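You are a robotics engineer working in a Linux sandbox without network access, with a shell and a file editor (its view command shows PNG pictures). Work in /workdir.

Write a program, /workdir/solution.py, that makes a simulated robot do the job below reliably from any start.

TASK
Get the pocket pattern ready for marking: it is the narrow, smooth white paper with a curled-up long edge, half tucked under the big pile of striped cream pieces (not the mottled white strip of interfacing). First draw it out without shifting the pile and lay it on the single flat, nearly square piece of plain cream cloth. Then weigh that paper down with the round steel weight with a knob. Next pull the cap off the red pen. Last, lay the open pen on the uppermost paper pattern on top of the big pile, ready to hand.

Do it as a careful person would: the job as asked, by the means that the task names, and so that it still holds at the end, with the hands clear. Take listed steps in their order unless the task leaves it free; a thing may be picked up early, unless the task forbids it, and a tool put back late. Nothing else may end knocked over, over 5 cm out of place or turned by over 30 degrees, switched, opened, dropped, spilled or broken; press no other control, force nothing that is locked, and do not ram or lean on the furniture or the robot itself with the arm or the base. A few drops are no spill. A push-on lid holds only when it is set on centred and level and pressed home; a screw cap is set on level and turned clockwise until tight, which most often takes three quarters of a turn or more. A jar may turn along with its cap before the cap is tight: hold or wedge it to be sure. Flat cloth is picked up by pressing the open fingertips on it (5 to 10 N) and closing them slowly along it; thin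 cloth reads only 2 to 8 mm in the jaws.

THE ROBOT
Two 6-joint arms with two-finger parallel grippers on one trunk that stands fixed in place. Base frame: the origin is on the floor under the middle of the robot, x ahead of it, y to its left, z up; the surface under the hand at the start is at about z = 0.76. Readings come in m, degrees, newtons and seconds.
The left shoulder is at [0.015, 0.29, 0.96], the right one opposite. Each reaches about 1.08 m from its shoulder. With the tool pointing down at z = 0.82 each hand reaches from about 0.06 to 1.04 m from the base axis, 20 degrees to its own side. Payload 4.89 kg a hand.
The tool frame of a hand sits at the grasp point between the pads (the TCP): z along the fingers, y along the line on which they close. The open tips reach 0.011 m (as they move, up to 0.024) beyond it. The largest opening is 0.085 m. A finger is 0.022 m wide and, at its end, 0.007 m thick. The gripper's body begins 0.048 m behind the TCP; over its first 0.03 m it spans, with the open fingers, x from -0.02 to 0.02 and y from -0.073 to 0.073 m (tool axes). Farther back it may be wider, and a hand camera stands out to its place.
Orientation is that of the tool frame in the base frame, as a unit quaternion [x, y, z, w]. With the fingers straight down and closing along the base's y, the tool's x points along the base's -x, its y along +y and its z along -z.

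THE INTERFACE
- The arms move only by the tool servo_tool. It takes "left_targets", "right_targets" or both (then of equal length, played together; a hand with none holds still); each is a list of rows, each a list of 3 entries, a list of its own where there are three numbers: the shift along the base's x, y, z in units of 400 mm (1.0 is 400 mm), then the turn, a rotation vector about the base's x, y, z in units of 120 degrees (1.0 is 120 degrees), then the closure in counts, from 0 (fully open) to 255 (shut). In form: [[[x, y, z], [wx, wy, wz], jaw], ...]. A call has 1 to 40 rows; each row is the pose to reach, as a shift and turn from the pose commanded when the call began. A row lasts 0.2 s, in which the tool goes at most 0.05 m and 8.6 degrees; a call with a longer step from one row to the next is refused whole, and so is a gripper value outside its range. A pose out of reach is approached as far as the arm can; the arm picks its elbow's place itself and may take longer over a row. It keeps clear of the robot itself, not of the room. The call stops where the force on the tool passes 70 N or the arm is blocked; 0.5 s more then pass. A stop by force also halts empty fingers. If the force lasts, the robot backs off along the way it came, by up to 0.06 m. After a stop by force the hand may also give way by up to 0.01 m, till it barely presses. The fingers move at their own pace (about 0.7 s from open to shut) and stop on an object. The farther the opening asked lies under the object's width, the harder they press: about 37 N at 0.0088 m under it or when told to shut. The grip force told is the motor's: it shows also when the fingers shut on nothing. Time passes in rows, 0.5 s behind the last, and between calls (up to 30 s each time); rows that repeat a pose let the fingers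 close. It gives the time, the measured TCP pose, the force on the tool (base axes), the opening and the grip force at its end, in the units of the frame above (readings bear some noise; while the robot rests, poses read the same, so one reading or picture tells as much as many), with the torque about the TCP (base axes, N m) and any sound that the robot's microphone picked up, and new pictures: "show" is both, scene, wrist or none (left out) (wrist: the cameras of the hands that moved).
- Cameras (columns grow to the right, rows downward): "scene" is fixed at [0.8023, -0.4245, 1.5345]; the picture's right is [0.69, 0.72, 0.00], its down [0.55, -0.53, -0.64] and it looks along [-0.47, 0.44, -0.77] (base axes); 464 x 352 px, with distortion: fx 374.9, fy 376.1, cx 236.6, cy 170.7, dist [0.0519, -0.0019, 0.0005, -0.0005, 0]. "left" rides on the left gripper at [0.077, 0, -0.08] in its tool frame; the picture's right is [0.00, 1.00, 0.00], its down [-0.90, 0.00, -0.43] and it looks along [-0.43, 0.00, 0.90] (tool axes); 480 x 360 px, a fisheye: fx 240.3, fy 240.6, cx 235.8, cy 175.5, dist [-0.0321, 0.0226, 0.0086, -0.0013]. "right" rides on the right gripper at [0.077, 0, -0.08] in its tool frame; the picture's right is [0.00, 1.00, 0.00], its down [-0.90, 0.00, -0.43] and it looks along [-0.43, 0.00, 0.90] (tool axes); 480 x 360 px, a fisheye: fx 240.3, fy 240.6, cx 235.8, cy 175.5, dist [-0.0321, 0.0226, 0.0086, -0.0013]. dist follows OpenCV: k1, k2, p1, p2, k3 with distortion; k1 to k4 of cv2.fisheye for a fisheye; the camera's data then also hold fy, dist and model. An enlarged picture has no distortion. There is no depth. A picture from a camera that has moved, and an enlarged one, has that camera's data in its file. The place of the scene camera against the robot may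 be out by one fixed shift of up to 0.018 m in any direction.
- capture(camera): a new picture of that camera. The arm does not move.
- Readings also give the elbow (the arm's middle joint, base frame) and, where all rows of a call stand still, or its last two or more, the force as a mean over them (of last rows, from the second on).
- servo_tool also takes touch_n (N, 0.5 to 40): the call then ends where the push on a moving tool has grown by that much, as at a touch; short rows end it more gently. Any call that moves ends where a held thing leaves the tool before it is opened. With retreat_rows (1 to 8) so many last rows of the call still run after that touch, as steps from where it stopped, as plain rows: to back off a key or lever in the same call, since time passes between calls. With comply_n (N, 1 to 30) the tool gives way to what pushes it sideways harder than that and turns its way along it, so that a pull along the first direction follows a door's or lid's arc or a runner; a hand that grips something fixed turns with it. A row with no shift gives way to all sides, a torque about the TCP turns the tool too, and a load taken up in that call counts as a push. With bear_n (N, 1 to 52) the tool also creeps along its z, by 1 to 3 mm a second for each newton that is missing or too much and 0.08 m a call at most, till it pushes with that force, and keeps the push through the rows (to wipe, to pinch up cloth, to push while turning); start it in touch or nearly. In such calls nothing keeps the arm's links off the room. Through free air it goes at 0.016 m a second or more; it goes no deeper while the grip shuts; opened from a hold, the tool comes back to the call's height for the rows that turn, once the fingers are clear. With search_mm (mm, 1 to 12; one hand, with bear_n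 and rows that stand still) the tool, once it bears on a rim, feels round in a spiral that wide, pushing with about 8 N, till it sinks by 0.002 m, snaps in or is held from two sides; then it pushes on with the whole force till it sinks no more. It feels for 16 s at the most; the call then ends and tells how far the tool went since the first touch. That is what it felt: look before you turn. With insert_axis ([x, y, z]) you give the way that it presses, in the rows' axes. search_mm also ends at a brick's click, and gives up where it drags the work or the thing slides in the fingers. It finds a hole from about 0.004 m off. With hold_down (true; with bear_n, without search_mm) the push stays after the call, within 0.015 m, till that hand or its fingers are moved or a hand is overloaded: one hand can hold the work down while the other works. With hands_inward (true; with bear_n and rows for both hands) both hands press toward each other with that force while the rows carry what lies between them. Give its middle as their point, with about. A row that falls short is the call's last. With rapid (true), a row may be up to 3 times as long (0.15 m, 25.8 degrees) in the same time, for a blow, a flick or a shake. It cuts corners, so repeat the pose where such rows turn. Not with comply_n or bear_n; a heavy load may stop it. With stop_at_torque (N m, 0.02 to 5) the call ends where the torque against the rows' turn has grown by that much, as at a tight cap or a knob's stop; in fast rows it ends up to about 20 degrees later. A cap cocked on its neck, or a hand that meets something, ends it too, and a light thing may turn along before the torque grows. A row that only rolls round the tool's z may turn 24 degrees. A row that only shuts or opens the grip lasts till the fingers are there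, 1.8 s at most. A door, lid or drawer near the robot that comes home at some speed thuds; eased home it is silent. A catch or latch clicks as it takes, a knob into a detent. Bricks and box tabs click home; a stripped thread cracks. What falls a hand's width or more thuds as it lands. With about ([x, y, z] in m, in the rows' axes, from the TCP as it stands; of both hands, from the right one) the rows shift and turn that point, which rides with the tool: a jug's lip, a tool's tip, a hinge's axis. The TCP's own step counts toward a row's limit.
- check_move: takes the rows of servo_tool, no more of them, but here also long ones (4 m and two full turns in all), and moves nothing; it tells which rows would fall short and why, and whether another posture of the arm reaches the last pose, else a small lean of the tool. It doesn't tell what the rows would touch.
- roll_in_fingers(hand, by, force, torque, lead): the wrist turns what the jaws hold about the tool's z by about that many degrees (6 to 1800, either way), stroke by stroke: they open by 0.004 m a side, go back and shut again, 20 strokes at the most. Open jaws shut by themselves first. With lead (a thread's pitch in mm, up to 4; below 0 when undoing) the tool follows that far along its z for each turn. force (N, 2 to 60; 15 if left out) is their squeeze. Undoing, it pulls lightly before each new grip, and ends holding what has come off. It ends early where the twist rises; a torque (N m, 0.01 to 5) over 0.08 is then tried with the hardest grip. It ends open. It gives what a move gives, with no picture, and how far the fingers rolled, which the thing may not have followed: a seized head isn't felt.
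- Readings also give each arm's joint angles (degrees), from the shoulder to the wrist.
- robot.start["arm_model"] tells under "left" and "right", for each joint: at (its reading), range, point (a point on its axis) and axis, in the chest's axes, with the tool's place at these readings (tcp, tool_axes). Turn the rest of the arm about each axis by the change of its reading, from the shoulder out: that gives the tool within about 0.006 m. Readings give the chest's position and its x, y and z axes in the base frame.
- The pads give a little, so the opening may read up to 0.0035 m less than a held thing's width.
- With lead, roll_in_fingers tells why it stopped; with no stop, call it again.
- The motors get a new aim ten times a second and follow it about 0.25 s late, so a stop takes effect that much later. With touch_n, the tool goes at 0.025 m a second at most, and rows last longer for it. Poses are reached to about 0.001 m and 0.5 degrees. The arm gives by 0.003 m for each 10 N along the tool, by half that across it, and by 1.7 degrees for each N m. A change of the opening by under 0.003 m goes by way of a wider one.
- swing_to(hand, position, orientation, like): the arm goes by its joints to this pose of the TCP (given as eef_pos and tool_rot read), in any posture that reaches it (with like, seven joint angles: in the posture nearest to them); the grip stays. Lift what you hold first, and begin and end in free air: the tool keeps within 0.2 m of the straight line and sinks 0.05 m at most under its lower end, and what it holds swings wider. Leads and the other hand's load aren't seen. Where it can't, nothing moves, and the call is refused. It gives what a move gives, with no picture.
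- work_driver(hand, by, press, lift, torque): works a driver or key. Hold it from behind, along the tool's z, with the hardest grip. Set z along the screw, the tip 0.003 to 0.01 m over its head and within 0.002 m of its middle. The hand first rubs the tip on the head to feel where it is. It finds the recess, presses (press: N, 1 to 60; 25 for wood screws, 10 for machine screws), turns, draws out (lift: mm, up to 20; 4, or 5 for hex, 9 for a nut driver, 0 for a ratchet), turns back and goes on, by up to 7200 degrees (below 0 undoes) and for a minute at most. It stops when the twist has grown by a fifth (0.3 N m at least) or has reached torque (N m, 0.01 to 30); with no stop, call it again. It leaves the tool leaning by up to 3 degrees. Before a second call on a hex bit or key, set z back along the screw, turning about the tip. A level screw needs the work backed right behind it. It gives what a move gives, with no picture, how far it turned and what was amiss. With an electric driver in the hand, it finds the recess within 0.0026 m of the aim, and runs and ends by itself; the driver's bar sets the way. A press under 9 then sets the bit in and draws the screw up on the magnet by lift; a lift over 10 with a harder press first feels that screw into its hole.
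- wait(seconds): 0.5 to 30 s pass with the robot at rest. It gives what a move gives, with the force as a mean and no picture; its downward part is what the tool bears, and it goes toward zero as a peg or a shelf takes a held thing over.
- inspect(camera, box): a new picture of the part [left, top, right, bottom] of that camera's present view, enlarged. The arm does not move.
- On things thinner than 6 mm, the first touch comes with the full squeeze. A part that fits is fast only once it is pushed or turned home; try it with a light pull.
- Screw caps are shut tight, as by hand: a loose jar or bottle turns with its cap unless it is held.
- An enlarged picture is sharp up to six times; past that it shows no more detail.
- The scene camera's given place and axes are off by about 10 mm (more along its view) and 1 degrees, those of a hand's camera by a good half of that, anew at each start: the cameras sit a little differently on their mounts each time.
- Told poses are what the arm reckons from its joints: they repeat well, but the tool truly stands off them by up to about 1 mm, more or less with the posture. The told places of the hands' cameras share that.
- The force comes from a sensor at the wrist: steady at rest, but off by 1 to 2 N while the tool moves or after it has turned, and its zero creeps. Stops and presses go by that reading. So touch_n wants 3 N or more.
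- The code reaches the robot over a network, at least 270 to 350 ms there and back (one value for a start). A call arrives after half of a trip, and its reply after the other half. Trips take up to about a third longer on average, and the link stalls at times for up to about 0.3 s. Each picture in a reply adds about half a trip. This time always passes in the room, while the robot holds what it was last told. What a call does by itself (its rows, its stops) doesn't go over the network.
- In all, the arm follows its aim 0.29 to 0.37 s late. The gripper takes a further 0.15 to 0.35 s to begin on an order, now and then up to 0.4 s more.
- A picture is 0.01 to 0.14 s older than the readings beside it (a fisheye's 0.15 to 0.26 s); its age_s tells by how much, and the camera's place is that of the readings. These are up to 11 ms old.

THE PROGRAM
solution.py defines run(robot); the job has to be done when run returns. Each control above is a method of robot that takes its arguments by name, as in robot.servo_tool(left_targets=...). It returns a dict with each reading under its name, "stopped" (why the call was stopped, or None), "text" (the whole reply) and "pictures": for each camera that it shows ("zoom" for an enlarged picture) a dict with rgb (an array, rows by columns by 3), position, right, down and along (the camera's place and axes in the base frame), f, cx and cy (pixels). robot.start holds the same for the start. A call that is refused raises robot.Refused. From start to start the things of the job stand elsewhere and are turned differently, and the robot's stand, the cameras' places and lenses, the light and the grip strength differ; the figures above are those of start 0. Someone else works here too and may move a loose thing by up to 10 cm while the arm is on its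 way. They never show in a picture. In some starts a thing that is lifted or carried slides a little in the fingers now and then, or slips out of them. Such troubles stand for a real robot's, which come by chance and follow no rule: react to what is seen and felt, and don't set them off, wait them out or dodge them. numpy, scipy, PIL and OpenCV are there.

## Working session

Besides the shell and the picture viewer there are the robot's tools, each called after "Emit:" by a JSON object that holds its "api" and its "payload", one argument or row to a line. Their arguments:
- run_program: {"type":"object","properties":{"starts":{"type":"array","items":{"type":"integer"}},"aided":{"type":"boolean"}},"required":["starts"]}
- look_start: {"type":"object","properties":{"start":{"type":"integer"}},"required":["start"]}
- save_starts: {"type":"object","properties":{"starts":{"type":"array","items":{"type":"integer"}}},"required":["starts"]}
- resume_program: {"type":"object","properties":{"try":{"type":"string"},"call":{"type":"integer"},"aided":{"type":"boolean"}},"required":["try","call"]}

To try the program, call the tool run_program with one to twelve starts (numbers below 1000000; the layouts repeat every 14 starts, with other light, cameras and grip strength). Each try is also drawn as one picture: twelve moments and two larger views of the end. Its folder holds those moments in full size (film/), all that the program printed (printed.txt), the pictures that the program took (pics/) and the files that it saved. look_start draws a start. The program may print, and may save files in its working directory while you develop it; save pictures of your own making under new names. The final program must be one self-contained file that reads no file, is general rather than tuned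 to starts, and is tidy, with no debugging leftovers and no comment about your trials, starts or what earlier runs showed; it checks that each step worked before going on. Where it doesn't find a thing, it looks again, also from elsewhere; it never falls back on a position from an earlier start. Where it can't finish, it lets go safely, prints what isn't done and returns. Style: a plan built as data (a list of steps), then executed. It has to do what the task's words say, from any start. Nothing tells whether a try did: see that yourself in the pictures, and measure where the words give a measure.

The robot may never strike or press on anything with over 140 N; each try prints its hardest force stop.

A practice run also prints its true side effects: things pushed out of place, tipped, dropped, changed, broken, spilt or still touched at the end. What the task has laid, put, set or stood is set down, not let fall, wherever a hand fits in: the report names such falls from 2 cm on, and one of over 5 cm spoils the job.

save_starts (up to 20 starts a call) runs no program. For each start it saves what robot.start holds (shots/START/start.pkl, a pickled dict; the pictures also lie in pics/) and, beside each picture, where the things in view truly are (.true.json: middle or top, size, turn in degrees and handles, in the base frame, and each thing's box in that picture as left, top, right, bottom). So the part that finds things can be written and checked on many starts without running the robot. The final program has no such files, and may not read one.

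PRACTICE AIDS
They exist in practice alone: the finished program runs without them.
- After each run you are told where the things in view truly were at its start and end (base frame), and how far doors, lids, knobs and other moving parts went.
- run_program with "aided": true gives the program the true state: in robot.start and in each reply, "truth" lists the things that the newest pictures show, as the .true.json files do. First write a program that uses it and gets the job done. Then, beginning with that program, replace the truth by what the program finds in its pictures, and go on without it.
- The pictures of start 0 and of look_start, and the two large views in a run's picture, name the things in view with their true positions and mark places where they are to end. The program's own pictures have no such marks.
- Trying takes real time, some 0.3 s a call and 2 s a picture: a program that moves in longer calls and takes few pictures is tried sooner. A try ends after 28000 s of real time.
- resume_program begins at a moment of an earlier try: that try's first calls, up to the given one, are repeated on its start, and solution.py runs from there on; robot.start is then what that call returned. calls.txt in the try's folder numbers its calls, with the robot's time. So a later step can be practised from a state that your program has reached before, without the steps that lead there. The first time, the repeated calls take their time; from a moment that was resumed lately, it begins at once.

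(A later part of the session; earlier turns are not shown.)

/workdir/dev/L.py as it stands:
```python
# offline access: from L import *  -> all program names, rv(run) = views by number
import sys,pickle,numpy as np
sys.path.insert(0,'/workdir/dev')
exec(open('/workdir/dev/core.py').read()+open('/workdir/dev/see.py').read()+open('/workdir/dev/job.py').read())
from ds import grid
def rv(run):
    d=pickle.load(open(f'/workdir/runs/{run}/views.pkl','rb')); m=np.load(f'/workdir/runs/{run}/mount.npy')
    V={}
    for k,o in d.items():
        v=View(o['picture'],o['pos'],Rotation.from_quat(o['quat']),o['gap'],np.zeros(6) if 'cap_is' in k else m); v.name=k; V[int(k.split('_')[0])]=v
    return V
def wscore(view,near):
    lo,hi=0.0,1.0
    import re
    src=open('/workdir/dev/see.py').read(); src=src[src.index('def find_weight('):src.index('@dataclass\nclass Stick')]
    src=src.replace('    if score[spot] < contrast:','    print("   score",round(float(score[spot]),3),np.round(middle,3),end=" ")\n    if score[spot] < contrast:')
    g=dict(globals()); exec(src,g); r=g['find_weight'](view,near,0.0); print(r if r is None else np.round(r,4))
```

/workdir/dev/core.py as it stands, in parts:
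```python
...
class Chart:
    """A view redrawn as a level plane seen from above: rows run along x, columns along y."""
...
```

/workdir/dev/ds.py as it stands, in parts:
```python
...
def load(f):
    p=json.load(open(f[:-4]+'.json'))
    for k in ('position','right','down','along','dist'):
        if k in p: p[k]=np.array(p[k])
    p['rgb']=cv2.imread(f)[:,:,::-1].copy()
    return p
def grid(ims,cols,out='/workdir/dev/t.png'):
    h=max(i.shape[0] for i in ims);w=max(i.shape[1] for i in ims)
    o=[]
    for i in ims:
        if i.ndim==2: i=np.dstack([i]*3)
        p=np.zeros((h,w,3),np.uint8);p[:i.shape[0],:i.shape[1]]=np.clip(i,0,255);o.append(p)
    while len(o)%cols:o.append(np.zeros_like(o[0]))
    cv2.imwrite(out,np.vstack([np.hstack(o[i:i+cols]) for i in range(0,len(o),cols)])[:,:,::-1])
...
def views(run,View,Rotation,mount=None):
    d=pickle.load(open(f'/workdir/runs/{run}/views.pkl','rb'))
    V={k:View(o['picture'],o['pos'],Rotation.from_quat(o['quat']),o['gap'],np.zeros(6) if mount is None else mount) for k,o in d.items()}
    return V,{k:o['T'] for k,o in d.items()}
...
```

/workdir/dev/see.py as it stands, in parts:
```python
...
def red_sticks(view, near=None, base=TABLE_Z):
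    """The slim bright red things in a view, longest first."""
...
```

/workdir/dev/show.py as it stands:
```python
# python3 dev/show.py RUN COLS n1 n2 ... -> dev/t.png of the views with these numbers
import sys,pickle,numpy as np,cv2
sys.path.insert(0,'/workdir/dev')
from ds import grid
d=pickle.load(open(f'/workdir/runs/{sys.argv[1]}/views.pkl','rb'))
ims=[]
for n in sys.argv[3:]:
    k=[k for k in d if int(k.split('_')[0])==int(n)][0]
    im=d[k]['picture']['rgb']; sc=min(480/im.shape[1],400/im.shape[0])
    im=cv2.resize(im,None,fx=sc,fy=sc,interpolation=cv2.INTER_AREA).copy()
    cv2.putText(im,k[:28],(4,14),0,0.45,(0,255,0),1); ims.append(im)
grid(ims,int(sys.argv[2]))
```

Emit:
{"api": "run_program", "payload": {
  "starts": [224,226,228,229,230,231]
}}

```text
start 224: the program ran to its end; ended at 438 s after 267 calls; force stops 0; side effects: none; picture: runs/020_start224/film.png
truly, at the start (base frame, m): pocket pattern middle [0.599, -0.153, 0.761], its own corners [[0.653, -0.183, 0.76], [0.706, -0.124, 0.762], [0.536, -0.121, 0.768], [0.513, -0.194, 0.76]], 100% lying open; pressing cloth middle [0.397, 0.208, 0.76], its own corners [[0.52, 0.07, 0.76], [0.514, 0.349, 0.76], [0.275, 0.345, 0.761], [0.28, 0.065, 0.761]], 100% lying open; pattern weight middle [0.289, -0.095, 0.775], turned -175.0 degrees; red fabric pen middle [0.407, -0.117, 0.766], turned -180.0 degrees; sleeve head pattern middle [0.595, -0.266, 0.783], its own corners [[0.664, -0.345, 0.783], [0.701, -0.181, 0.783], [0.538, -0.189, 0.783], [0.474, -0.347, 0.783]], 100% lying open; pin box lid middle [0.733, 0.074, 0.79], turned to -0.0 degrees (shut 0.0, open 175.0); pin box middle [0.733, 0.074, 0.773], turned -173.0 degrees; interfacing strip middle [0.643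, -0.03, 0.761], its own corners [[0.759, -0.08, 0.764], [0.74, 0.008, 0.76], [0.548, 0.022, 0.762], [0.516, -0.063, 0.761]], 100% lying open; folded pocket bag middle [0.63, -0.617, 0.803], its own corners [[0.531, -0.689, 0.798], [0.533, -0.678, 0.8], [0.734, -0.676, 0.81], [0.733, -0.687, 0.808]], 54% lying open; folded suiting middle [0.635, -0.617, 0.789], its own corners [[0.447, -0.524, 0.776], [0.443, -0.526, 0.786], [0.466, -0.72, 0.791], [0.475, -0.72, 0.783]], 52% lying open; cuff pattern middle [0.657, -0.434, 0.76], its own corners [[0.739, -0.483, 0.76], [0.72, -0.388, 0.76], [0.582, -0.389, 0.76], [0.588, -0.478, 0.76]], 100% lying open; folded lining middle [0.634, -0.642, 0.77], its own corners [[0.437, -0.541, 0.765], [0.447, -0.543, 0.773], [0.444, -0.741, 0.774], [0.434, -0.741, 0.765]], 54% lying open; folded front panel middle [0.55, -0.364, 0.772], its own corners [[0.724, -0.178, 0.767], [0.734, -0.183, 0.769], [0.472, -0.169, 0.77], [0.466, -0.168, 0.767]], 53% lying open; sleeve vent pattern middle [0.572, -0.318, 0.783], its own corners [[0.664, -0.376, 0.783], [0.673, -0.253, 0.783], [0.489, -0.258, 0.783], [0.465, -0.386, 0.783]], 100% lying open; folded side panel middle [0.563, -0.349, 0.777], its own corners [[0.711, -0.179, 0.772], [0.722, -0.184, 0.775], [0.477, -0.169, 0.775], [0.471, -0.169, 0.773]], 54% lying open; collar pattern middle [0.666, -0.323, 0.777], its own corners [[0.713, -0.355, 0.777], [0.735, -0.308, 0.777], [0.615, -0.275, 0.777], [0.602, -0.352, 0.777]], 100% lying open
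truly, at the end (base frame, m): pocket pattern middle [0.399, 0.219, 0.762], its own corners [[0.374, 0.162, 0.763], [0.438, 0.116, 0.766], [0.424, 0.285, 0.767], [0.348, 0.3, 0.763]], 100% lying open; pressing cloth middle [0.397, 0.208, 0.76], its own corners [[0.52, 0.07, 0.76], [0.514, 0.349, 0.76], [0.275, 0.345, 0.761], [0.28, 0.065, 0.761]], 100% lying open; pattern weight middle [0.397, 0.222, 0.776], turned -180.0 degrees; red fabric pen middle [0.593, -0.271, 0.788], turned -170.0 degrees; sleeve head pattern middle [0.592, -0.267, 0.793], its own corners [[0.673, -0.328, 0.817], [0.681, -0.166, 0.783], [0.522, -0.204, 0.784], [0.489, -0.37, 0.805]], 100% lying open; sleeve vent pattern middle [0.567, -0.304, 0.788], its own corners [[0.656, -0.365, 0.801], [0.671, -0.245, 0.783], [0.487, -0.241, 0.783], [0.457, -0.367, 0.784]], 100% lying open; folded top sleeve middle [0.572, -0.331, 0.782], its own corners [[0.701, -0.173, 0.777], [0.712, -0.179, 0.78], [0.485, -0.163, 0.781], [0.479, -0.162, 0.778]], 54% lying open; collar pattern middle [0.666, -0.323, 0.777], its own corners [[0.713, -0.355, 0.777], [0.735, -0.308, 0.777], [0.615, -0.275, 0.777], [0.603, -0.352, 0.777]], 100% lying open; folded side panel middle [0.563, -0.349, 0.777], its own corners [[0.711, -0.179, 0.772], [0.722, -0.184, 0.775], [0.477, -0.169, 0.775], [0.471, -0.169, 0.773]], 54% lying open; folded front panel middle [0.55, -0.364, 0.772], its own corners [[0.724, -0.178, 0.767], [0.734, -0.183, 0.769], [0.472, -0.169, 0.77], [0.466, -0.168, 0.767]], 53% lying open; folded back panel middle [0.548, -0.361, 0.763], its own corners [[0.736, -0.181, 0.761], [0.746, -0.185, 0.764], [0.466, -0.171, 0.764], [0.46, -0.171, 0.761]], 55% lying open; cuff pattern middle [0.657, -0.434, 0.76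], its own corners [[0.739, -0.483, 0.76], [0.72, -0.388, 0.76], [0.582, -0.389, 0.76], [0.588, -0.478, 0.76]], 100% lying open; pen cap middle [0.405, -0.175, 0.766], turned 178.0 degrees; interfacing strip middle [0.643, -0.03, 0.761], its own corners [[0.759, -0.08, 0.764], [0.74, 0.008, 0.76], [0.548, 0.022, 0.762], [0.516, -0.063, 0.761]], 100% lying open; folded pocket bag middle [0.63, -0.617, 0.803], its own corners [[0.531, -0.689, 0.798], [0.533, -0.678, 0.8], [0.734, -0.676, 0.81], [0.733, -0.687, 0.808]], 54% lying open; folded front facing middle [0.84, -0.135, 0.767], its own corners [[0.918, 0.182, 0.766], [1.003, 0.168, 0.766], [0.771, 0.193, 0.766], [0.788, 0.205, 0.766]], 62% lying open
truly, parts that move: pin box lid turns from 0 (shut) to 175 (open) degrees: -0 at the start, -0 to -0 on the way, -0 at the end
lay the open pen on the uppermost pattern: the red pen is nowhere to be seen
lay the open pen on the uppermost pattern: the red pen is nowhere to be seen
lay the open pen on the uppermost pattern: the red pen is nowhere to be seen
lay the open pen on the uppermost pattern: the red pen is nowhere to be seen
Not done: lay the open pen on the uppermost pattern; take the hands clear

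start 226: the program ran to its end; ended at 156 s after 85 calls; force stops 0; side effects: none; picture: runs/020_start226/film.png
truly, at the start (base frame, m): pocket pattern middle [0.599, -0.153, 0.761], its own corners [[0.653, -0.184, 0.76], [0.706, -0.125, 0.762], [0.536, -0.121, 0.768], [0.513, -0.194, 0.76]], 100% lying open; pressing cloth middle [0.397, 0.207, 0.76], its own corners [[0.52, 0.07, 0.76], [0.514, 0.349, 0.76], [0.275, 0.345, 0.761], [0.28, 0.065, 0.761]], 100% lying open; pattern weight middle [0.304, -0.203, 0.775], turned 137.0 degrees; red fabric pen middle [0.407, -0.117, 0.766], turned -180.0 degrees; sleeve head pattern middle [0.595, -0.266, 0.783], its own corners [[0.664, -0.345, 0.783], [0.701, -0.182, 0.783], [0.538, -0.189, 0.783], [0.474, -0.348, 0.783]], 100% lying open; pin box lid middle [0.733, 0.074, 0.79], turned to -0.0 degrees (shut 0.0, open 175.0); pin box middle [0.733, 0.074, 0.773], turned -173.0 degrees; cuff pattern middle [0.657, -0.435, 0.76], its own corners [[0.739, -0.483, 0.76], [0.72, -0.388, 0.76], [0.582, -0.389, 0.76], [0.588, -0.478, 0.76]], 100% lying open; collar pattern middle [0.666, -0.323, 0.777], its own corners [[0.712, -0.356, 0.777], [0.735, -0.308, 0.777], [0.615, -0.275, 0.777], [0.602, -0.352, 0.777]], 100% lying open; sleeve vent pattern middle [0.571, -0.318, 0.783], its own corners [[0.664, -0.376, 0.783], [0.673, -0.254, 0.783], [0.489, -0.258, 0.783], [0.464, -0.386, 0.783]], 100% lying open; folded top sleeve middle [0.572, -0.331, 0.782], its own corners [[0.701, -0.173, 0.777], [0.712, -0.178, 0.78], [0.485, -0.163, 0.781], [0.479, -0.163, 0.778]], 54% lying open; folded side panel middle [0.563, -0.349, 0.777], its own corners [[0.711, -0.179, 0.772], [0.721, -0.184, 0.775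], [0.477, -0.169, 0.775], [0.471, -0.169, 0.773]], 54% lying open; folded front panel middle [0.55, -0.364, 0.772], its own corners [[0.724, -0.179, 0.767], [0.734, -0.184, 0.769], [0.472, -0.169, 0.77], [0.466, -0.168, 0.767]], 53% lying open; thread end middle [0.714, -0.508, 0.76]; folded back panel middle [0.548, -0.361, 0.763], its own corners [[0.736, -0.182, 0.761], [0.746, -0.186, 0.764], [0.466, -0.172, 0.764], [0.46, -0.171, 0.761]], 55% lying open; folded pocket bag middle [0.63, -0.617, 0.803], its own corners [[0.53, -0.689, 0.798], [0.532, -0.678, 0.8], [0.734, -0.676, 0.81], [0.733, -0.687, 0.808]], 54% lying open
truly, at the end (base frame, m): pocket pattern middle [0.405, 0.223, 0.762], its own corners [[0.378, 0.167, 0.763], [0.44, 0.118, 0.765], [0.434, 0.287, 0.767], [0.359, 0.306, 0.763]], 100% lying open; pressing cloth middle [0.397, 0.207, 0.76], its own corners [[0.52, 0.07, 0.76], [0.514, 0.349, 0.76], [0.275, 0.345, 0.761], [0.28, 0.065, 0.761]], 100% lying open; pattern weight middle [0.404, 0.228, 0.776], turned 144.0 degrees; red fabric pen middle [0.596, -0.273, 0.788], turned 177.0 degrees; sleeve head pattern middle [0.595, -0.266, 0.783], its own corners [[0.665, -0.345, 0.783], [0.701, -0.181, 0.783], [0.537, -0.19, 0.783], [0.475, -0.349, 0.783]], 100% lying open; folded pocket bag middle [0.63, -0.617, 0.803], its own corners [[0.53, -0.689, 0.798], [0.532, -0.678, 0.8], [0.734, -0.676, 0.81], [0.733, -0.687, 0.808]], 54% lying open; folded suiting middle [0.635, -0.618, 0.789], its own corners [[0.446, -0.524, 0.776], [0.442, -0.527, 0.786], [0.465, -0.721, 0.791], [0.475, -0.72, 0.783]], 52% lying open; folded lining middle [0.633, -0.642, 0.77], its own corners [[0.437, -0.541, 0.765], [0.447, -0.544, 0.773], [0.443, -0.741, 0.774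], [0.433, -0.741, 0.765]], 54% lying open; folded front panel middle [0.55, -0.364, 0.772], its own corners [[0.724, -0.179, 0.767], [0.734, -0.184, 0.769], [0.472, -0.169, 0.77], [0.466, -0.168, 0.767]], 53% lying open; folded back panel middle [0.548, -0.361, 0.763], its own corners [[0.736, -0.182, 0.761], [0.746, -0.186, 0.764], [0.466, -0.172, 0.764], [0.46, -0.171, 0.761]], 55% lying open; cuff pattern middle [0.657, -0.435, 0.76], its own corners [[0.739, -0.483, 0.76], [0.72, -0.388, 0.76], [0.582, -0.389, 0.76], [0.588, -0.478, 0.76]], 100% lying open; folded side panel middle [0.563, -0.349, 0.777], its own corners [[0.711, -0.179, 0.772], [0.721, -0.184, 0.775], [0.477, -0.169, 0.775], [0.471, -0.169, 0.773]], 54% lying open; sleeve vent pattern middle [0.572, -0.318, 0.783], its own corners [[0.665, -0.376, 0.783], [0.673, -0.254, 0.783], [0.489, -0.258, 0.783], [0.465, -0.386, 0.783]], 100% lying open; folded top sleeve middle [0.572, -0.331, 0.782], its own corners [[0.701, -0.173, 0.777], [0.712, -0.178, 0.78], [0.485, -0.163, 0.781], [0.479, -0.163, 0.778]], 54% lying open; lamp plug middle [0.278, -0.85, 0.801], turned 90.0 degrees; pin box lid middle [0.733, 0.074, 0.79], turned to -0.0 degrees (shut 0.0, open 175.0)
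truly, parts that move: pin box lid turns from 0 (shut) to 175 (open) degrees: -0 at the start, -0 to -0 on the way, -0 at the end
All steps are done.

start 228: the program ran to its end; ended at 141 s after 76 calls; force stops 0; side effects: none; picture: runs/020_start228/film.png
truly, at the start (base frame, m): pocket pattern middle [0.599, -0.103, 0.761], its own corners [[0.653, -0.134, 0.76], [0.706, -0.075, 0.762], [0.536, -0.071, 0.768], [0.513, -0.144, 0.76]], 100% lying open; pressing cloth middle [0.397, 0.257, 0.76], its own corners [[0.52, 0.12, 0.76], [0.514, 0.399, 0.76], [0.275, 0.395, 0.761], [0.28, 0.115, 0.761]], 100% lying open; pattern weight middle [0.28, -0.051, 0.775], turned 30.0 degrees; red fabric pen middle [0.407, -0.067, 0.766], turned -180.0 degrees; sleeve head pattern middle [0.595, -0.216, 0.783], its own corners [[0.664, -0.295, 0.783], [0.701, -0.132, 0.783], [0.538, -0.139, 0.783], [0.474, -0.298, 0.783]], 100% lying open; sleeve vent pattern middle [0.571, -0.268, 0.783], its own corners [[0.664, -0.326, 0.783], [0.673, -0.204, 0.783], [0.489, -0.208, 0.783], [0.464, -0.336, 0.783]], 100% lying open; folded top sleeve middle [0.572, -0.281, 0.782], its own corners [[0.701, -0.123, 0.777], [0.712, -0.128, 0.78], [0.485, -0.113, 0.781], [0.479, -0.113, 0.778]], 54% lying open; folded side panel middle [0.563, -0.299, 0.777], its own corners [[0.711, -0.129, 0.772], [0.721, -0.134, 0.775], [0.477, -0.119, 0.775], [0.471, -0.119, 0.773]], 54% lying open; folded front panel middle [0.55, -0.314, 0.772], its own corners [[0.724, -0.129, 0.767], [0.734, -0.134, 0.769], [0.472, -0.119, 0.77], [0.466, -0.118, 0.767]], 53% lying open; folded back panel middle [0.548, -0.311, 0.763], its own corners [[0.736, -0.132, 0.761], [0.746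, -0.136, 0.764], [0.466, -0.122, 0.764], [0.46, -0.121, 0.761]], 55% lying open; pin box lid middle [0.733, 0.124, 0.79], turned to -0.0 degrees (shut 0.0, open 175.0); pin box middle [0.733, 0.124, 0.773], turned -173.0 degrees; collar pattern middle [0.666, -0.273, 0.777], its own corners [[0.712, -0.306, 0.777], [0.735, -0.258, 0.777], [0.615, -0.225, 0.777], [0.602, -0.302, 0.777]], 100% lying open; pen cap middle [0.405, -0.125, 0.766], turned 180.0 degrees; cuff pattern middle [0.657, -0.385, 0.76], its own corners [[0.739, -0.433, 0.76], [0.72, -0.338, 0.76], [0.582, -0.339, 0.76], [0.588, -0.428, 0.76]], 100% lying open; interfacing strip middle [0.643, 0.02, 0.761], its own corners [[0.759, -0.031, 0.764], [0.74, 0.058, 0.76], [0.548, 0.072, 0.762], [0.516, -0.013, 0.761]], 100% lying open
truly, at the end (base frame, m): pocket pattern middle [0.396, 0.273, 0.762], its own corners [[0.363, 0.22, 0.763], [0.421, 0.166, 0.765], [0.43, 0.335, 0.767], [0.357, 0.36, 0.763]], 100% lying open; pressing cloth middle [0.397, 0.257, 0.76], its own corners [[0.52, 0.12, 0.76], [0.514, 0.399, 0.76], [0.275, 0.395, 0.761], [0.28, 0.115, 0.761]], 100% lying open; pattern weight middle [0.396, 0.275, 0.776], turned 36.0 degrees; red fabric pen middle [0.596, -0.221, 0.788], turned 178.0 degrees; sleeve head pattern middle [0.595, -0.216, 0.783], its own corners [[0.664, -0.295, 0.783], [0.701, -0.131, 0.783], [0.538, -0.139, 0.783], [0.474, -0.298, 0.783]], 100% lying open; folded pocket bag middle [0.63, -0.567, 0.803], its own corners [[0.53, -0.639, 0.798], [0.532, -0.628, 0.8], [0.734, -0.626, 0.81], [0.733, -0.637, 0.808]], 54% lying open; folded suiting middle [0.635, -0.568, 0.789], its own corners [[0.446, -0.474, 0.776], [0.442, -0.477, 0.786], [0.465, -0.671, 0.791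], [0.475, -0.67, 0.783]], 52% lying open; folded lining middle [0.633, -0.592, 0.77], its own corners [[0.437, -0.491, 0.765], [0.447, -0.494, 0.773], [0.443, -0.691, 0.774], [0.433, -0.691, 0.765]], 54% lying open; lamp plug middle [0.278, -0.8, 0.801], turned 90.0 degrees; pin box lid middle [0.733, 0.124, 0.79], turned to -0.0 degrees (shut 0.0, open 175.0); cuff pattern middle [0.657, -0.385, 0.76], its own corners [[0.739, -0.433, 0.76], [0.72, -0.338, 0.76], [0.582, -0.339, 0.76], [0.588, -0.428, 0.76]], 100% lying open; folded front panel middle [0.55, -0.314, 0.772], its own corners [[0.724, -0.129, 0.767], [0.734, -0.134, 0.769], [0.472, -0.119, 0.77], [0.466, -0.118, 0.767]], 53% lying open; folded back panel middle [0.548, -0.311, 0.763], its own corners [[0.736, -0.132, 0.761], [0.746, -0.136, 0.764], [0.466, -0.122, 0.764], [0.46, -0.121, 0.761]], 55% lying open; pin box middle [0.733, 0.124, 0.773], turned -173.0 degrees; interfacing strip middle [0.643, 0.02, 0.761], its own corners [[0.759, -0.031, 0.764], [0.74, 0.058, 0.76], [0.548, 0.072, 0.762], [0.516, -0.013, 0.761]], 100% lying open; folded side panel middle [0.563, -0.299, 0.777], its own corners [[0.711, -0.129, 0.772], [0.721, -0.134, 0.775], [0.477, -0.119, 0.775], [0.471, -0.119, 0.773]], 54% lying open
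truly, parts that move: pin box lid turns from 0 (shut) to 175 (open) degrees: -0 at the start, -0 to -0 on the way, -0 at the end
All steps are done.

start 229: the program ran to its end; ended at 140 s after 76 calls; force stops 0; side effects: none; picture: runs/020_start229/film.png
truly, at the start (base frame, m): pocket pattern middle [0.549, -0.103, 0.761], its own corners [[0.603, -0.134, 0.76], [0.656, -0.075, 0.762], [0.486, -0.071, 0.768], [0.463, -0.144, 0.76]], 100% lying open; pressing cloth middle [0.347, 0.257, 0.76], its own corners [[0.47, 0.12, 0.76], [0.464, 0.399, 0.76], [0.225, 0.395, 0.761], [0.23, 0.115, 0.761]], 100% lying open; pattern weight middle [0.313, 0.055, 0.775], turned -48.0 degrees; red fabric pen middle [0.357, -0.067, 0.766], turned -180.0 degrees; sleeve head pattern middle [0.545, -0.216, 0.783], its own corners [[0.614, -0.295, 0.783], [0.651, -0.132, 0.783], [0.488, -0.139, 0.783], [0.424, -0.298, 0.783]], 100% lying open; collar pattern middle [0.616, -0.273, 0.777], its own corners [[0.662, -0.306, 0.777], [0.685, -0.258, 0.777], [0.565, -0.225, 0.777], [0.552, -0.302, 0.777]], 100% lying open; sleeve vent pattern middle [0.521, -0.268, 0.783], its own corners [[0.614, -0.326, 0.783], [0.623, -0.204, 0.783], [0.439, -0.208, 0.783], [0.414, -0.336, 0.783]], 100% lying open; folded top sleeve middle [0.522, -0.281, 0.782], its own corners [[0.651, -0.123, 0.777], [0.662, -0.128, 0.78], [0.435, -0.113, 0.781], [0.429, -0.113, 0.778]], 54% lying open; folded side panel middle [0.513, -0.299, 0.777], its own corners [[0.661, -0.129, 0.772], [0.671, -0.134, 0.775], [0.427, -0.119, 0.775], [0.421, -0.119, 0.773]], 54% lying open; folded front panel middle [0.5, -0.314, 0.772], its own corners [[0.674, -0.129, 0.767], [0.684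, -0.134, 0.769], [0.422, -0.119, 0.77], [0.416, -0.118, 0.767]], 53% lying open; pin box lid middle [0.683, 0.124, 0.79], turned to -0.0 degrees (shut 0.0, open 175.0); folded back panel middle [0.498, -0.311, 0.763], its own corners [[0.686, -0.132, 0.761], [0.696, -0.136, 0.764], [0.416, -0.122, 0.764], [0.41, -0.121, 0.761]], 55% lying open; pin box middle [0.683, 0.124, 0.773], turned -173.0 degrees; cuff pattern middle [0.607, -0.385, 0.76], its own corners [[0.689, -0.433, 0.76], [0.67, -0.338, 0.76], [0.532, -0.339, 0.76], [0.538, -0.428, 0.76]], 100% lying open; folded front facing middle [0.79, -0.086, 0.767], its own corners [[0.868, 0.231, 0.766], [0.953, 0.217, 0.766], [0.721, 0.243, 0.766], [0.738, 0.255, 0.766]], 62% lying open; interfacing strip middle [0.593, 0.02, 0.761], its own corners [[0.709, -0.031, 0.764], [0.69, 0.058, 0.76], [0.498, 0.072, 0.762], [0.466, -0.013, 0.761]], 100% lying open
truly, at the end (base frame, m): pocket pattern middle [0.354, 0.272, 0.762], its own corners [[0.325, 0.217, 0.763], [0.385, 0.166, 0.765], [0.385, 0.336, 0.767], [0.311, 0.357, 0.763]], 100% lying open; pressing cloth middle [0.347, 0.257, 0.76], its own corners [[0.47, 0.12, 0.76], [0.464, 0.399, 0.76], [0.225, 0.395, 0.761], [0.23, 0.115, 0.761]], 100% lying open; pattern weight middle [0.353, 0.275, 0.776], turned -47.0 degrees; red fabric pen middle [0.547, -0.222, 0.788], turned 178.0 degrees; sleeve head pattern middle [0.544, -0.216, 0.783], its own corners [[0.614, -0.294, 0.783], [0.65, -0.13, 0.783], [0.487, -0.139, 0.783], [0.424, -0.299, 0.783]], 100% lying open; folded pocket bag middle [0.58, -0.567, 0.803], its own corners [[0.48, -0.639, 0.798], [0.482, -0.628, 0.8], [0.684, -0.626, 0.81], [0.683, -0.637, 0.808]], 54% lying open; folded suiting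 middle [0.585, -0.568, 0.789], its own corners [[0.396, -0.474, 0.776], [0.392, -0.477, 0.786], [0.415, -0.671, 0.791], [0.425, -0.67, 0.783]], 52% lying open; folded lining middle [0.583, -0.592, 0.77], its own corners [[0.387, -0.491, 0.765], [0.397, -0.494, 0.773], [0.393, -0.691, 0.774], [0.383, -0.691, 0.765]], 54% lying open; pin box lid middle [0.683, 0.124, 0.79], turned to -0.0 degrees (shut 0.0, open 175.0); cuff pattern middle [0.607, -0.385, 0.76], its own corners [[0.689, -0.433, 0.76], [0.67, -0.338, 0.76], [0.532, -0.339, 0.76], [0.538, -0.428, 0.76]], 100% lying open; pin box middle [0.683, 0.124, 0.773], turned -173.0 degrees; lamp plug middle [0.228, -0.8, 0.801], turned 90.0 degrees; interfacing strip middle [0.593, 0.02, 0.761], its own corners [[0.709, -0.031, 0.764], [0.69, 0.058, 0.76], [0.498, 0.072, 0.762], [0.466, -0.013, 0.761]], 100% lying open; folded front panel middle [0.5, -0.314, 0.772], its own corners [[0.674, -0.129, 0.767], [0.684, -0.134, 0.769], [0.422, -0.119, 0.77], [0.416, -0.118, 0.767]], 53% lying open; folded back panel middle [0.498, -0.311, 0.763], its own corners [[0.686, -0.132, 0.761], [0.696, -0.136, 0.764], [0.416, -0.122, 0.764], [0.41, -0.121, 0.761]], 55% lying open; folded side panel middle [0.513, -0.299, 0.777], its own corners [[0.661, -0.129, 0.772], [0.671, -0.134, 0.775], [0.427, -0.119, 0.775], [0.421, -0.119, 0.773]], 54% lying open
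truly, parts that move: pin box lid turns from 0 (shut) to 175 (open) degrees: -0 at the start, -0 to -0 on the way, -0 at the end
All steps are done.

start 230: the program ran to its end; ended at 149 s after 76 calls; force stops 0; side effects: none; picture: runs/020_start230/film.png
truly, at the start (base frame, m): pocket pattern middle [0.599, -0.103, 0.761], its own corners [[0.653, -0.134, 0.76], [0.706, -0.075, 0.762], [0.536, -0.071, 0.768], [0.513, -0.144, 0.76]], 100% lying open; pressing cloth middle [0.397, 0.257, 0.76], its own corners [[0.52, 0.12, 0.76], [0.514, 0.399, 0.76], [0.275, 0.395, 0.761], [0.28, 0.115, 0.761]], 100% lying open; pattern weight middle [0.451, 0.056, 0.775], turned 44.0 degrees; red fabric pen middle [0.407, -0.067, 0.766], turned -180.0 degrees; sleeve head pattern middle [0.595, -0.216, 0.783], its own corners [[0.664, -0.295, 0.783], [0.701, -0.132, 0.783], [0.538, -0.139, 0.783], [0.474, -0.298, 0.783]], 100% lying open; sleeve vent pattern middle [0.571, -0.268, 0.783], its own corners [[0.664, -0.326, 0.783], [0.673, -0.204, 0.783], [0.489, -0.208, 0.783], [0.464, -0.336, 0.783]], 100% lying open; folded top sleeve middle [0.572, -0.281, 0.782], its own corners [[0.701, -0.123, 0.777], [0.712, -0.128, 0.78], [0.485, -0.113, 0.781], [0.479, -0.113, 0.778]], 54% lying open; folded side panel middle [0.563, -0.299, 0.777], its own corners [[0.711, -0.129, 0.772], [0.721, -0.134, 0.775], [0.477, -0.119, 0.775], [0.471, -0.119, 0.773]], 54% lying open; pin box lid middle [0.733, 0.124, 0.79], turned to -0.0 degrees (shut 0.0, open 175.0); folded front panel middle [0.55, -0.314, 0.772], its own corners [[0.724, -0.129, 0.767], [0.734, -0.134, 0.769], [0.472, -0.119, 0.77], [0.466, -0.118, 0.767]], 53% lying open; folded back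 panel middle [0.548, -0.311, 0.763], its own corners [[0.736, -0.132, 0.761], [0.746, -0.136, 0.764], [0.466, -0.122, 0.764], [0.46, -0.121, 0.761]], 55% lying open; pin box middle [0.733, 0.124, 0.773], turned -173.0 degrees; collar pattern middle [0.666, -0.273, 0.777], its own corners [[0.712, -0.306, 0.777], [0.735, -0.258, 0.777], [0.615, -0.225, 0.777], [0.602, -0.302, 0.777]], 100% lying open; pen cap middle [0.405, -0.125, 0.766], turned 180.0 degrees; interfacing strip middle [0.643, 0.02, 0.761], its own corners [[0.759, -0.031, 0.764], [0.74, 0.058, 0.76], [0.548, 0.072, 0.762], [0.516, -0.013, 0.761]], 100% lying open; cuff pattern middle [0.657, -0.385, 0.76], its own corners [[0.739, -0.433, 0.76], [0.72, -0.338, 0.76], [0.582, -0.339, 0.76], [0.588, -0.428, 0.76]], 100% lying open
truly, at the end (base frame, m): pocket pattern middle [0.404, 0.268, 0.762], its own corners [[0.377, 0.212, 0.763], [0.441, 0.165, 0.765], [0.431, 0.334, 0.767], [0.356, 0.351, 0.763]], 100% lying open; pressing cloth middle [0.397, 0.257, 0.76], its own corners [[0.52, 0.12, 0.76], [0.514, 0.399, 0.76], [0.275, 0.395, 0.761], [0.28, 0.115, 0.761]], 100% lying open; pattern weight middle [0.402, 0.273, 0.776], turned 39.0 degrees; red fabric pen middle [0.595, -0.222, 0.788], turned 178.0 degrees; sleeve head pattern middle [0.595, -0.216, 0.783], its own corners [[0.665, -0.294, 0.784], [0.7, -0.13, 0.783], [0.537, -0.14, 0.783], [0.476, -0.3, 0.783]], 100% lying open; folded pocket bag middle [0.63, -0.567, 0.803], its own corners [[0.53, -0.639, 0.798], [0.532, -0.628, 0.8], [0.734, -0.626, 0.81], [0.733, -0.637, 0.808]], 54% lying open; folded suiting middle [0.635, -0.568, 0.789], its own corners [[0.446, -0.474, 0.776], [0.442, -0.477, 0.786], [0.465, -0.671, 0.791], [0.475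, -0.67, 0.783]], 52% lying open; folded lining middle [0.633, -0.592, 0.77], its own corners [[0.437, -0.491, 0.765], [0.447, -0.494, 0.773], [0.443, -0.691, 0.774], [0.433, -0.691, 0.765]], 54% lying open; lamp plug middle [0.278, -0.8, 0.801], turned 90.0 degrees; pin box lid middle [0.733, 0.124, 0.79], turned to -0.0 degrees (shut 0.0, open 175.0); cuff pattern middle [0.657, -0.385, 0.76], its own corners [[0.739, -0.433, 0.76], [0.72, -0.338, 0.76], [0.582, -0.339, 0.76], [0.588, -0.428, 0.76]], 100% lying open; folded front panel middle [0.55, -0.314, 0.772], its own corners [[0.724, -0.129, 0.767], [0.734, -0.134, 0.769], [0.472, -0.119, 0.77], [0.466, -0.118, 0.767]], 53% lying open; folded back panel middle [0.548, -0.311, 0.763], its own corners [[0.736, -0.132, 0.761], [0.746, -0.136, 0.764], [0.466, -0.122, 0.764], [0.46, -0.121, 0.761]], 55% lying open; pin box middle [0.733, 0.124, 0.773], turned -173.0 degrees; interfacing strip middle [0.643, 0.02, 0.761], its own corners [[0.759, -0.031, 0.764], [0.74, 0.058, 0.76], [0.548, 0.072, 0.762], [0.516, -0.013, 0.761]], 100% lying open; folded side panel middle [0.563, -0.299, 0.777], its own corners [[0.711, -0.129, 0.772], [0.721, -0.134, 0.775], [0.477, -0.119, 0.775], [0.471, -0.119, 0.773]], 54% lying open
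truly, parts that move: pin box lid turns from 0 (shut) to 175 (open) degrees: -0 at the start, -0 to -0 on the way, -0 at the end
All steps are done.

start 231: the program ran to its end; ended at 144 s after 76 calls; force stops 0; side effects: none; picture: runs/020_start231/film.png
truly, at the start (base frame, m): pocket pattern middle [0.549, -0.153, 0.761], its own corners [[0.603, -0.183, 0.76], [0.656, -0.124, 0.762], [0.486, -0.121, 0.768], [0.463, -0.194, 0.76]], 100% lying open; pressing cloth middle [0.347, 0.208, 0.76], its own corners [[0.47, 0.07, 0.76], [0.464, 0.349, 0.76], [0.225, 0.345, 0.761], [0.23, 0.065, 0.761]], 100% lying open; pattern weight middle [0.212, 0.022, 0.775], turned -161.0 degrees; red fabric pen middle [0.357, -0.117, 0.766], turned -180.0 degrees; sleeve head pattern middle [0.545, -0.266, 0.783], its own corners [[0.614, -0.345, 0.783], [0.651, -0.181, 0.783], [0.488, -0.189, 0.783], [0.424, -0.347, 0.783]], 100% lying open; cuff pattern middle [0.607, -0.434, 0.76], its own corners [[0.689, -0.483, 0.76], [0.67, -0.388, 0.76], [0.532, -0.389, 0.76], [0.538, -0.478, 0.76]], 100% lying open; sleeve vent pattern middle [0.522, -0.318, 0.783], its own corners [[0.614, -0.376, 0.783], [0.623, -0.253, 0.783], [0.439, -0.258, 0.783], [0.415, -0.386, 0.783]], 100% lying open; folded side panel middle [0.513, -0.349, 0.777], its own corners [[0.661, -0.179, 0.772], [0.672, -0.184, 0.775], [0.427, -0.169, 0.775], [0.421, -0.169, 0.773]], 54% lying open; folded top sleeve middle [0.522, -0.331, 0.782], its own corners [[0.651, -0.173, 0.777], [0.662, -0.178, 0.78], [0.435, -0.163, 0.781], [0.429, -0.162, 0.778]], 54% lying open; collar pattern middle [0.616, -0.323, 0.777], its own corners [[0.663, -0.355, 0.777], [0.685, -0.308,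 0.777], [0.565, -0.275, 0.777], [0.552, -0.352, 0.777]], 100% lying open; folded front panel middle [0.5, -0.364, 0.772], its own corners [[0.674, -0.179, 0.767], [0.684, -0.183, 0.769], [0.422, -0.169, 0.77], [0.416, -0.168, 0.767]], 53% lying open; pin box lid middle [0.683, 0.074, 0.79], turned to -0.0 degrees (shut 0.0, open 175.0); folded back panel middle [0.498, -0.361, 0.763], its own corners [[0.686, -0.181, 0.761], [0.696, -0.185, 0.764], [0.416, -0.171, 0.764], [0.41, -0.171, 0.761]], 55% lying open; pin box middle [0.683, 0.074, 0.773], turned -173.0 degrees; folded pocket bag middle [0.58, -0.617, 0.803], its own corners [[0.481, -0.689, 0.798], [0.483, -0.678, 0.8], [0.684, -0.676, 0.81], [0.683, -0.687, 0.808]], 54% lying open; folded suiting middle [0.585, -0.617, 0.789], its own corners [[0.397, -0.524, 0.776], [0.393, -0.526, 0.786], [0.416, -0.72, 0.791], [0.425, -0.72, 0.783]], 52% lying open
truly, at the end (base frame, m): pocket pattern middle [0.354, 0.221, 0.762], its own corners [[0.323, 0.167, 0.763], [0.382, 0.114, 0.765], [0.386, 0.284, 0.767], [0.313, 0.307, 0.763]], 100% lying open; pressing cloth middle [0.347, 0.208, 0.76], its own corners [[0.47, 0.07, 0.76], [0.464, 0.349, 0.76], [0.225, 0.345, 0.761], [0.23, 0.065, 0.761]], 100% lying open; pattern weight middle [0.353, 0.225, 0.776], turned -161.0 degrees; red fabric pen middle [0.545, -0.271, 0.788], turned 179.0 degrees; sleeve head pattern middle [0.543, -0.265, 0.783], its own corners [[0.615, -0.342, 0.783], [0.646, -0.177, 0.783], [0.483, -0.19, 0.783], [0.425, -0.352, 0.783]], 100% lying open; folded pocket bag middle [0.58, -0.617, 0.803], its own corners [[0.481, -0.689, 0.798], [0.483, -0.678, 0.8], [0.684, -0.676, 0.81], [0.683, -0.687, 0.808]], 54% lying open; folded suiting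 middle [0.585, -0.617, 0.789], its own corners [[0.397, -0.524, 0.776], [0.393, -0.526, 0.786], [0.416, -0.72, 0.791], [0.425, -0.72, 0.783]], 52% lying open; folded lining middle [0.584, -0.642, 0.77], its own corners [[0.387, -0.541, 0.765], [0.397, -0.543, 0.773], [0.394, -0.741, 0.774], [0.384, -0.741, 0.765]], 54% lying open; cuff pattern middle [0.607, -0.434, 0.76], its own corners [[0.689, -0.483, 0.76], [0.67, -0.388, 0.76], [0.532, -0.389, 0.76], [0.538, -0.478, 0.76]], 100% lying open; folded front panel middle [0.5, -0.364, 0.772], its own corners [[0.674, -0.178, 0.767], [0.684, -0.183, 0.769], [0.422, -0.169, 0.77], [0.416, -0.168, 0.767]], 53% lying open; folded back panel middle [0.498, -0.361, 0.763], its own corners [[0.686, -0.181, 0.761], [0.696, -0.185, 0.764], [0.416, -0.171, 0.764], [0.41, -0.171, 0.761]], 55% lying open; folded side panel middle [0.513, -0.349, 0.777], its own corners [[0.661, -0.179, 0.772], [0.672, -0.184, 0.775], [0.427, -0.169, 0.775], [0.421, -0.169, 0.773]], 54% lying open; sleeve vent pattern middle [0.522, -0.318, 0.783], its own corners [[0.615, -0.376, 0.783], [0.623, -0.253, 0.783], [0.439, -0.258, 0.783], [0.415, -0.386, 0.783]], 100% lying open; folded top sleeve middle [0.522, -0.331, 0.782], its own corners [[0.651, -0.173, 0.777], [0.662, -0.178, 0.78], [0.435, -0.163, 0.781], [0.429, -0.162, 0.778]], 54% lying open; pin box lid middle [0.683, 0.074, 0.79], turned to -0.0 degrees (shut 0.0, open 175.0); pin box middle [0.683, 0.074, 0.773], turned -173.0 degrees
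truly, parts that move: pin box lid turns from 0 (shut) to 175 (open) degrees: -0 at the start, -0 to -0 on the way, -0 at the end
All steps are done.
```

```bash
cd /workdir; grep -E "find_top|matching" runs/020_start224/log.txt; sed -n '/step 5/,$p' runs/020_start224/log.txt | grep -vE "travel|rise<|reach<" | head -40 | cut -c1-200; grep -h "glare" runs/020_start22[46]/log.txt | grep -v "glare=0.0" | grep zoom | cut -c1-90 | head -20
```

```text
    find_top_pattern -> ['<292>', [0.5935, -0.2699, 0.78]]
    matching_height -> 0.782
    find_top_pattern -> ['<290>', [0.594, -0.2681, 0.782]]
#### step 5 lay the open pen on the uppermost pattern after call 69
[124.2] carry<put_pen<lay_pen left p=[0.41, -0.0352, 0.8235] F=[-0.2, 0.0, -1.2] gap=0.0101 gf=25.9  
[124.2] view 22_look-held_overhang-put_pen-lay_pen glare=0.02 mean=59
    pen_overhang -> 0.05
[128.7] carry<put_pen<lay_pen left p=[0.5954, -0.2446, 0.8233] F=[-0.1, 0.4, -0.8] gap=0.0101 gf=26.0  
[131.3] feel_down<put_pen<lay_pen left p=[0.5948, -0.2441, 0.8095] F=[0.3, 0.2, 2.2] gap=0.0101 gf=25.7 stopped in row 9 (left hand): the force on the tool changed by as much as was asked; the command
[132.3] put_pen<lay_pen left p=[0.5947, -0.2441, 0.8104] F=[-0.2, -0.3, 0.5] gap=0.0101 gf=26.0  
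[133.8] grip<put_pen<lay_pen left p=[0.5945, -0.2449, 0.8107] F=[0.5, -0.8, -0.2] gap=0.0218 gf=0.1  
== lay_pen -> True
[137.2] view 23_look-pen_is_laid glare=0.06 mean=125
    red_sticks -> [{'middle': [0.5989, -0.259, 0.7875], 'along': [0.1077, 0.9942, 0.0], 'length': 0.1068}]
== pen_is_laid -> False
[141.5] view 24_look-search-sight_pen-lay_pen glare=0.12 mean=94
    red_sticks -> [{'middle': [0.6151, -0.2805, 0.7655], 'along': [0.0928, 0.9957, 0.0], 'length': 0.1143}, {'middle': [0.4022, -0.1755, 0.7655], 'along': [0.0371, 0.9993, 0.0], 'length': 0.0421}]
[145.8] view 25_zoom-sight_pen-lay_pen glare=0.00 mean=143
[148.4] view 26_zoom-sight_pen-lay_pen glare=0.00 mean=139
    red_sticks -> [{'middle': [0.5959, -0.2638, 0.7655], 'along': [0.1117, 0.9937, -0.0], 'length': 0.1243}]
    red_sticks -> [{'middle': [0.5973, -0.272, 0.7655], 'along': [0.1095, 0.994, -0.0], 'length': 0.1209}]
    pen_in_space -> {'middle': [0.599, -0.259, 0.7894], 'along': [0.1105, 0.9938, -0.0116], 'length': 0.1061}
[152.5] view 27_look-take_pen-lay_pen glare=0.00 mean=102
    pen_overhang -> 0.05
[154.8] ease_onto<take_pen<lay_pen left p=[0.6002, -0.2458, 0.8091] F=[-0.1, -0.1, 0.0] gap=0.0339 gf=0.1  
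[156.5] grip<take_pen<lay_pen left p=[0.6002, -0.2458, 0.8094] F=[0.0, 0.2, 0.1] gap=0.0105 gf=25.5  
[157.6] carry<put_pen<lay_pen left p=[0.5998, -0.246, 0.8233] F=[0.1, 0.1, -0.6] gap=0.0105 gf=25.3  
[157.6] view 28_look-held_overhang-put_pen-lay_pen glare=0.00 mean=98
    pen_overhang -> 0.049
[159.2] carry<put_pen<lay_pen left p=[0.5968, -0.2437, 0.8226] F=[0.4, 0.0, -0.2] gap=0.0105 gf=26.0  
[162.0] feel_down<put_pen<lay_pen left p=[0.5972, -0.2439, 0.8083] F=[-0.4, 0.3, 1.5] gap=0.0105 gf=25.8 stopped in row 10 (left hand): the force on the tool changed by as much as was asked; the comma
[163.1] put_pen<lay_pen left p=[0.5971, -0.2435, 0.809] F=[-0.3, 0.2, 0.2] gap=0.0105 gf=25.9  
[164.7] grip<put_pen<lay_pen left p=[0.5971, -0.2436, 0.8091] F=[0.1, 0.0, -0.1] gap=0.0218 gf=0.1  
== lay_pen -> True
[168.0] view 29_look-pen_is_laid glare=0.02 mean=117
    red_sticks -> [{'middle': [0.5906, -0.2556, 0.7875], 'along': [0.0321, 0.9995, 0.0], 'length': 0.1072}]
== pen_is_laid -> False
[172.4] view 30_look-search-sight_pen-lay_pen glare=0.00 mean=86
    red_sticks -> [{'middle': [0.6066, -0.2767, 0.7655], 'along': [0.0116, 0.9999, 0.0], 'length': 0.1155}, {'middle': [0.4026, -0.1762, 0.7655], 'along': [0.0388, 0.9992, -0.0], 'length': 0.0406}]
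[176.5] view 31_zoom-sight_pen-lay_pen glare=0.00 mean=141
[178.9] view 32_zoom-sight_pen-lay_pen glare=0.00 mean=133
    red_sticks -> [{'middle': [0.5892, -0.2607, 0.7655], 'along': [-0.0382, -0.9993, -0.0], 'length': 0.1252}]
    red_sticks -> [{'middle': [0.5882, -0.2684, 0.7655], 'along': [0.0351, 0.9994, 0.0], 'length': 0.1227}]
[6.0] view 02_zoom-calibrate glare=0.14 mean=103
[84.8] view 13_zoom-view_cloth-paper_is_weighted glare=0.17 mean=122
[84.8] view 14_zoom-view_cloth-paper_is_weighted glare=0.27 mean=126
[6.7] view 02_zoom-calibrate glare=0.14 mean=102
[6.7] view 03_zoom-calibrate glare=0.29 mean=113
[6.7] view 04_zoom-calibrate glare=0.30 mean=114
[12.4] view 05_zoom-calibrate glare=0.18 mean=115
[12.4] view 06_zoom-calibrate glare=0.33 mean=122
[12.4] view 07_zoom-calibrate glare=0.29 mean=118
[65.1] view 13_zoom-view_cloth-paper_is_laid glare=0.40 mean=141
[65.1] view 14_zoom-view_cloth-paper_is_laid glare=0.36 mean=132
[65.1] view 15_zoom-view_cloth-paper_is_laid glare=0.34 mean=130
[65.1] view 16_zoom-laid_paper-paper_is_laid glare=0.19 mean=208
[94.0] view 19_zoom-view_cloth-paper_is_weighted glare=0.36 mean=132
[94.0] view 20_zoom-view_cloth-paper_is_weighted glare=0.37 mean=135
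[94.0] view 21_zoom-view_cloth-paper_is_weighted glare=0.35 mean=131
```

```bash
cd /workdir && python3 dev/show.py 020_start224 4 23 25 26 29; python3 - <<'E'
import pickle,numpy as np,cv2
d=pickle.load(open('/workdir/runs/020_start224/views.pkl','rb'))
k=[k for k in d if k.startswith('26_')][0]; im=d[k]['picture']['rgb']; r=im[...,0].astype(int)-im[...,1:].max(axis=2)
for y in range(0,im.shape[0],im.shape[0]//24):
    x=r[y].argmax(); print(y,im[y,x].tolist(),end='; ')
E
```

```text
0 [136, 119, 99]; 20 [121, 106, 89]; 40 [148, 133, 120]; 60 [142, 128, 117]; 80 [153, 26, 23]; 100 [154, 27, 23]; 120 [156, 26, 22]; 140 [159, 29, 25]; 160 [156, 21, 19]; 180 [161, 24, 23]; 200 [161, 25, 23]; 220 [162, 23, 22]; 240 [170, 27, 24]; 260 [168, 22, 18]; 280 [173, 15, 13]; 300 [174, 11, 9]; 320 [179, 18, 15]; 340 [183, 20, 18]; 360 [186, 23, 21]; 380 [177, 28, 25]; 400 [206, 180, 166]; 420 [151, 132, 113]; 440 [187, 168, 142]; 460 [195, 175, 153]; 
```

View /workdir/dev/t.png

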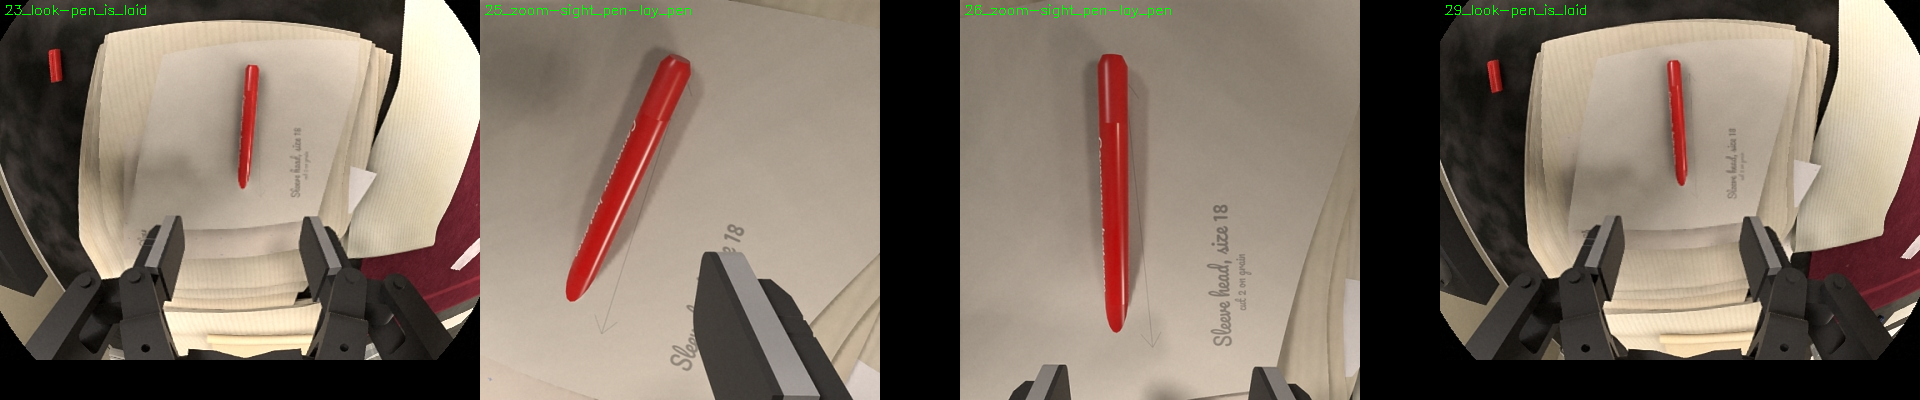

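```bash
cd /workdir && for r in runs/01[469]_* runs/020_*; do echo -n "${r:5:3}${r:14} $(grep -A1 'look-pen_is_laid' $r/log.txt | grep red_sticks | head -1 | grep -o "'length': [0-9.]*" | head -1 | cut -c11-) $(grep -E 'feel_down<(put_pen|set_pen)' $r/log.txt | head -1 | grep -oE '0\.8[0-9]*\] F=\[[^]]*\]' | sed 's/F=\[.*, //') | "; done; cd dev; python3 - <<'E'
from L import *
ims=[]
for run in ('020_start224','019_start224','020_start226','020_start228','020_start231','019_start222'):
    V=rv(run); v=[v for v in V.values() if 'pen_is_laid' in v.name][0]
    s=red_sticks(v,None,0.782)[0]
    c=Chart(v,s.middle+[0,-0.005,0],0.09,0.0003,0.7875); im=np.clip(c.rgb,0,255).astype(np.uint8)[::-1,::-1][220:380].copy(); cv2.putText(im,run,(4,14),0,0.45,(0,255,0),1); ims.append(im)
grid(ims,2)
E
```

```text
014200 0.1308 0.8079] 2.6] | 014201 0.1283 0.8086] 1.9] | 014202 0.1316 0.8081] 2.2] | 014204 0.1299 0.8093] 1.2] | 014206   | 014208 0.1303 0.8084] 0.7] | 014209 0.1313 0.8082] 0.0] | 014212   | 016206 0.1308 0.8084] 1.3] | 016212 0.1333 0.8088] 2.0] | 016213 0.1313 0.8081] 1.5] | 016215 0.1284  | 016217 0.1293 0.8084] 1.4] | 016219 0.1302 0.8081] 1.9] | 019220 0.1328 0.8083] 0.9] | 019221 0.1322 0.8079] 2.3] | 019222 0.1287 0.8084] 1.5] | 019223 0.1317 0.808] 1.7] | 019224 0.1317 0.8081] 1.7] | 019225 0.1282 0.8074] 2.4] | 019226 0.1323 0.8078] 2.3] | 019227 0.1346 0.8089] 2.0] | 020224 0.1068 0.8095] 2.2] | 020226 0.1348 0.8083] 1.7] | 020228 0.1303 0.8087] 2.2] | 020229 0.1277 0.808] 0.9] | 020230 0.1309 0.8095] 2.0] | 020231 0.1311 0.808] 1.6] | 
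```

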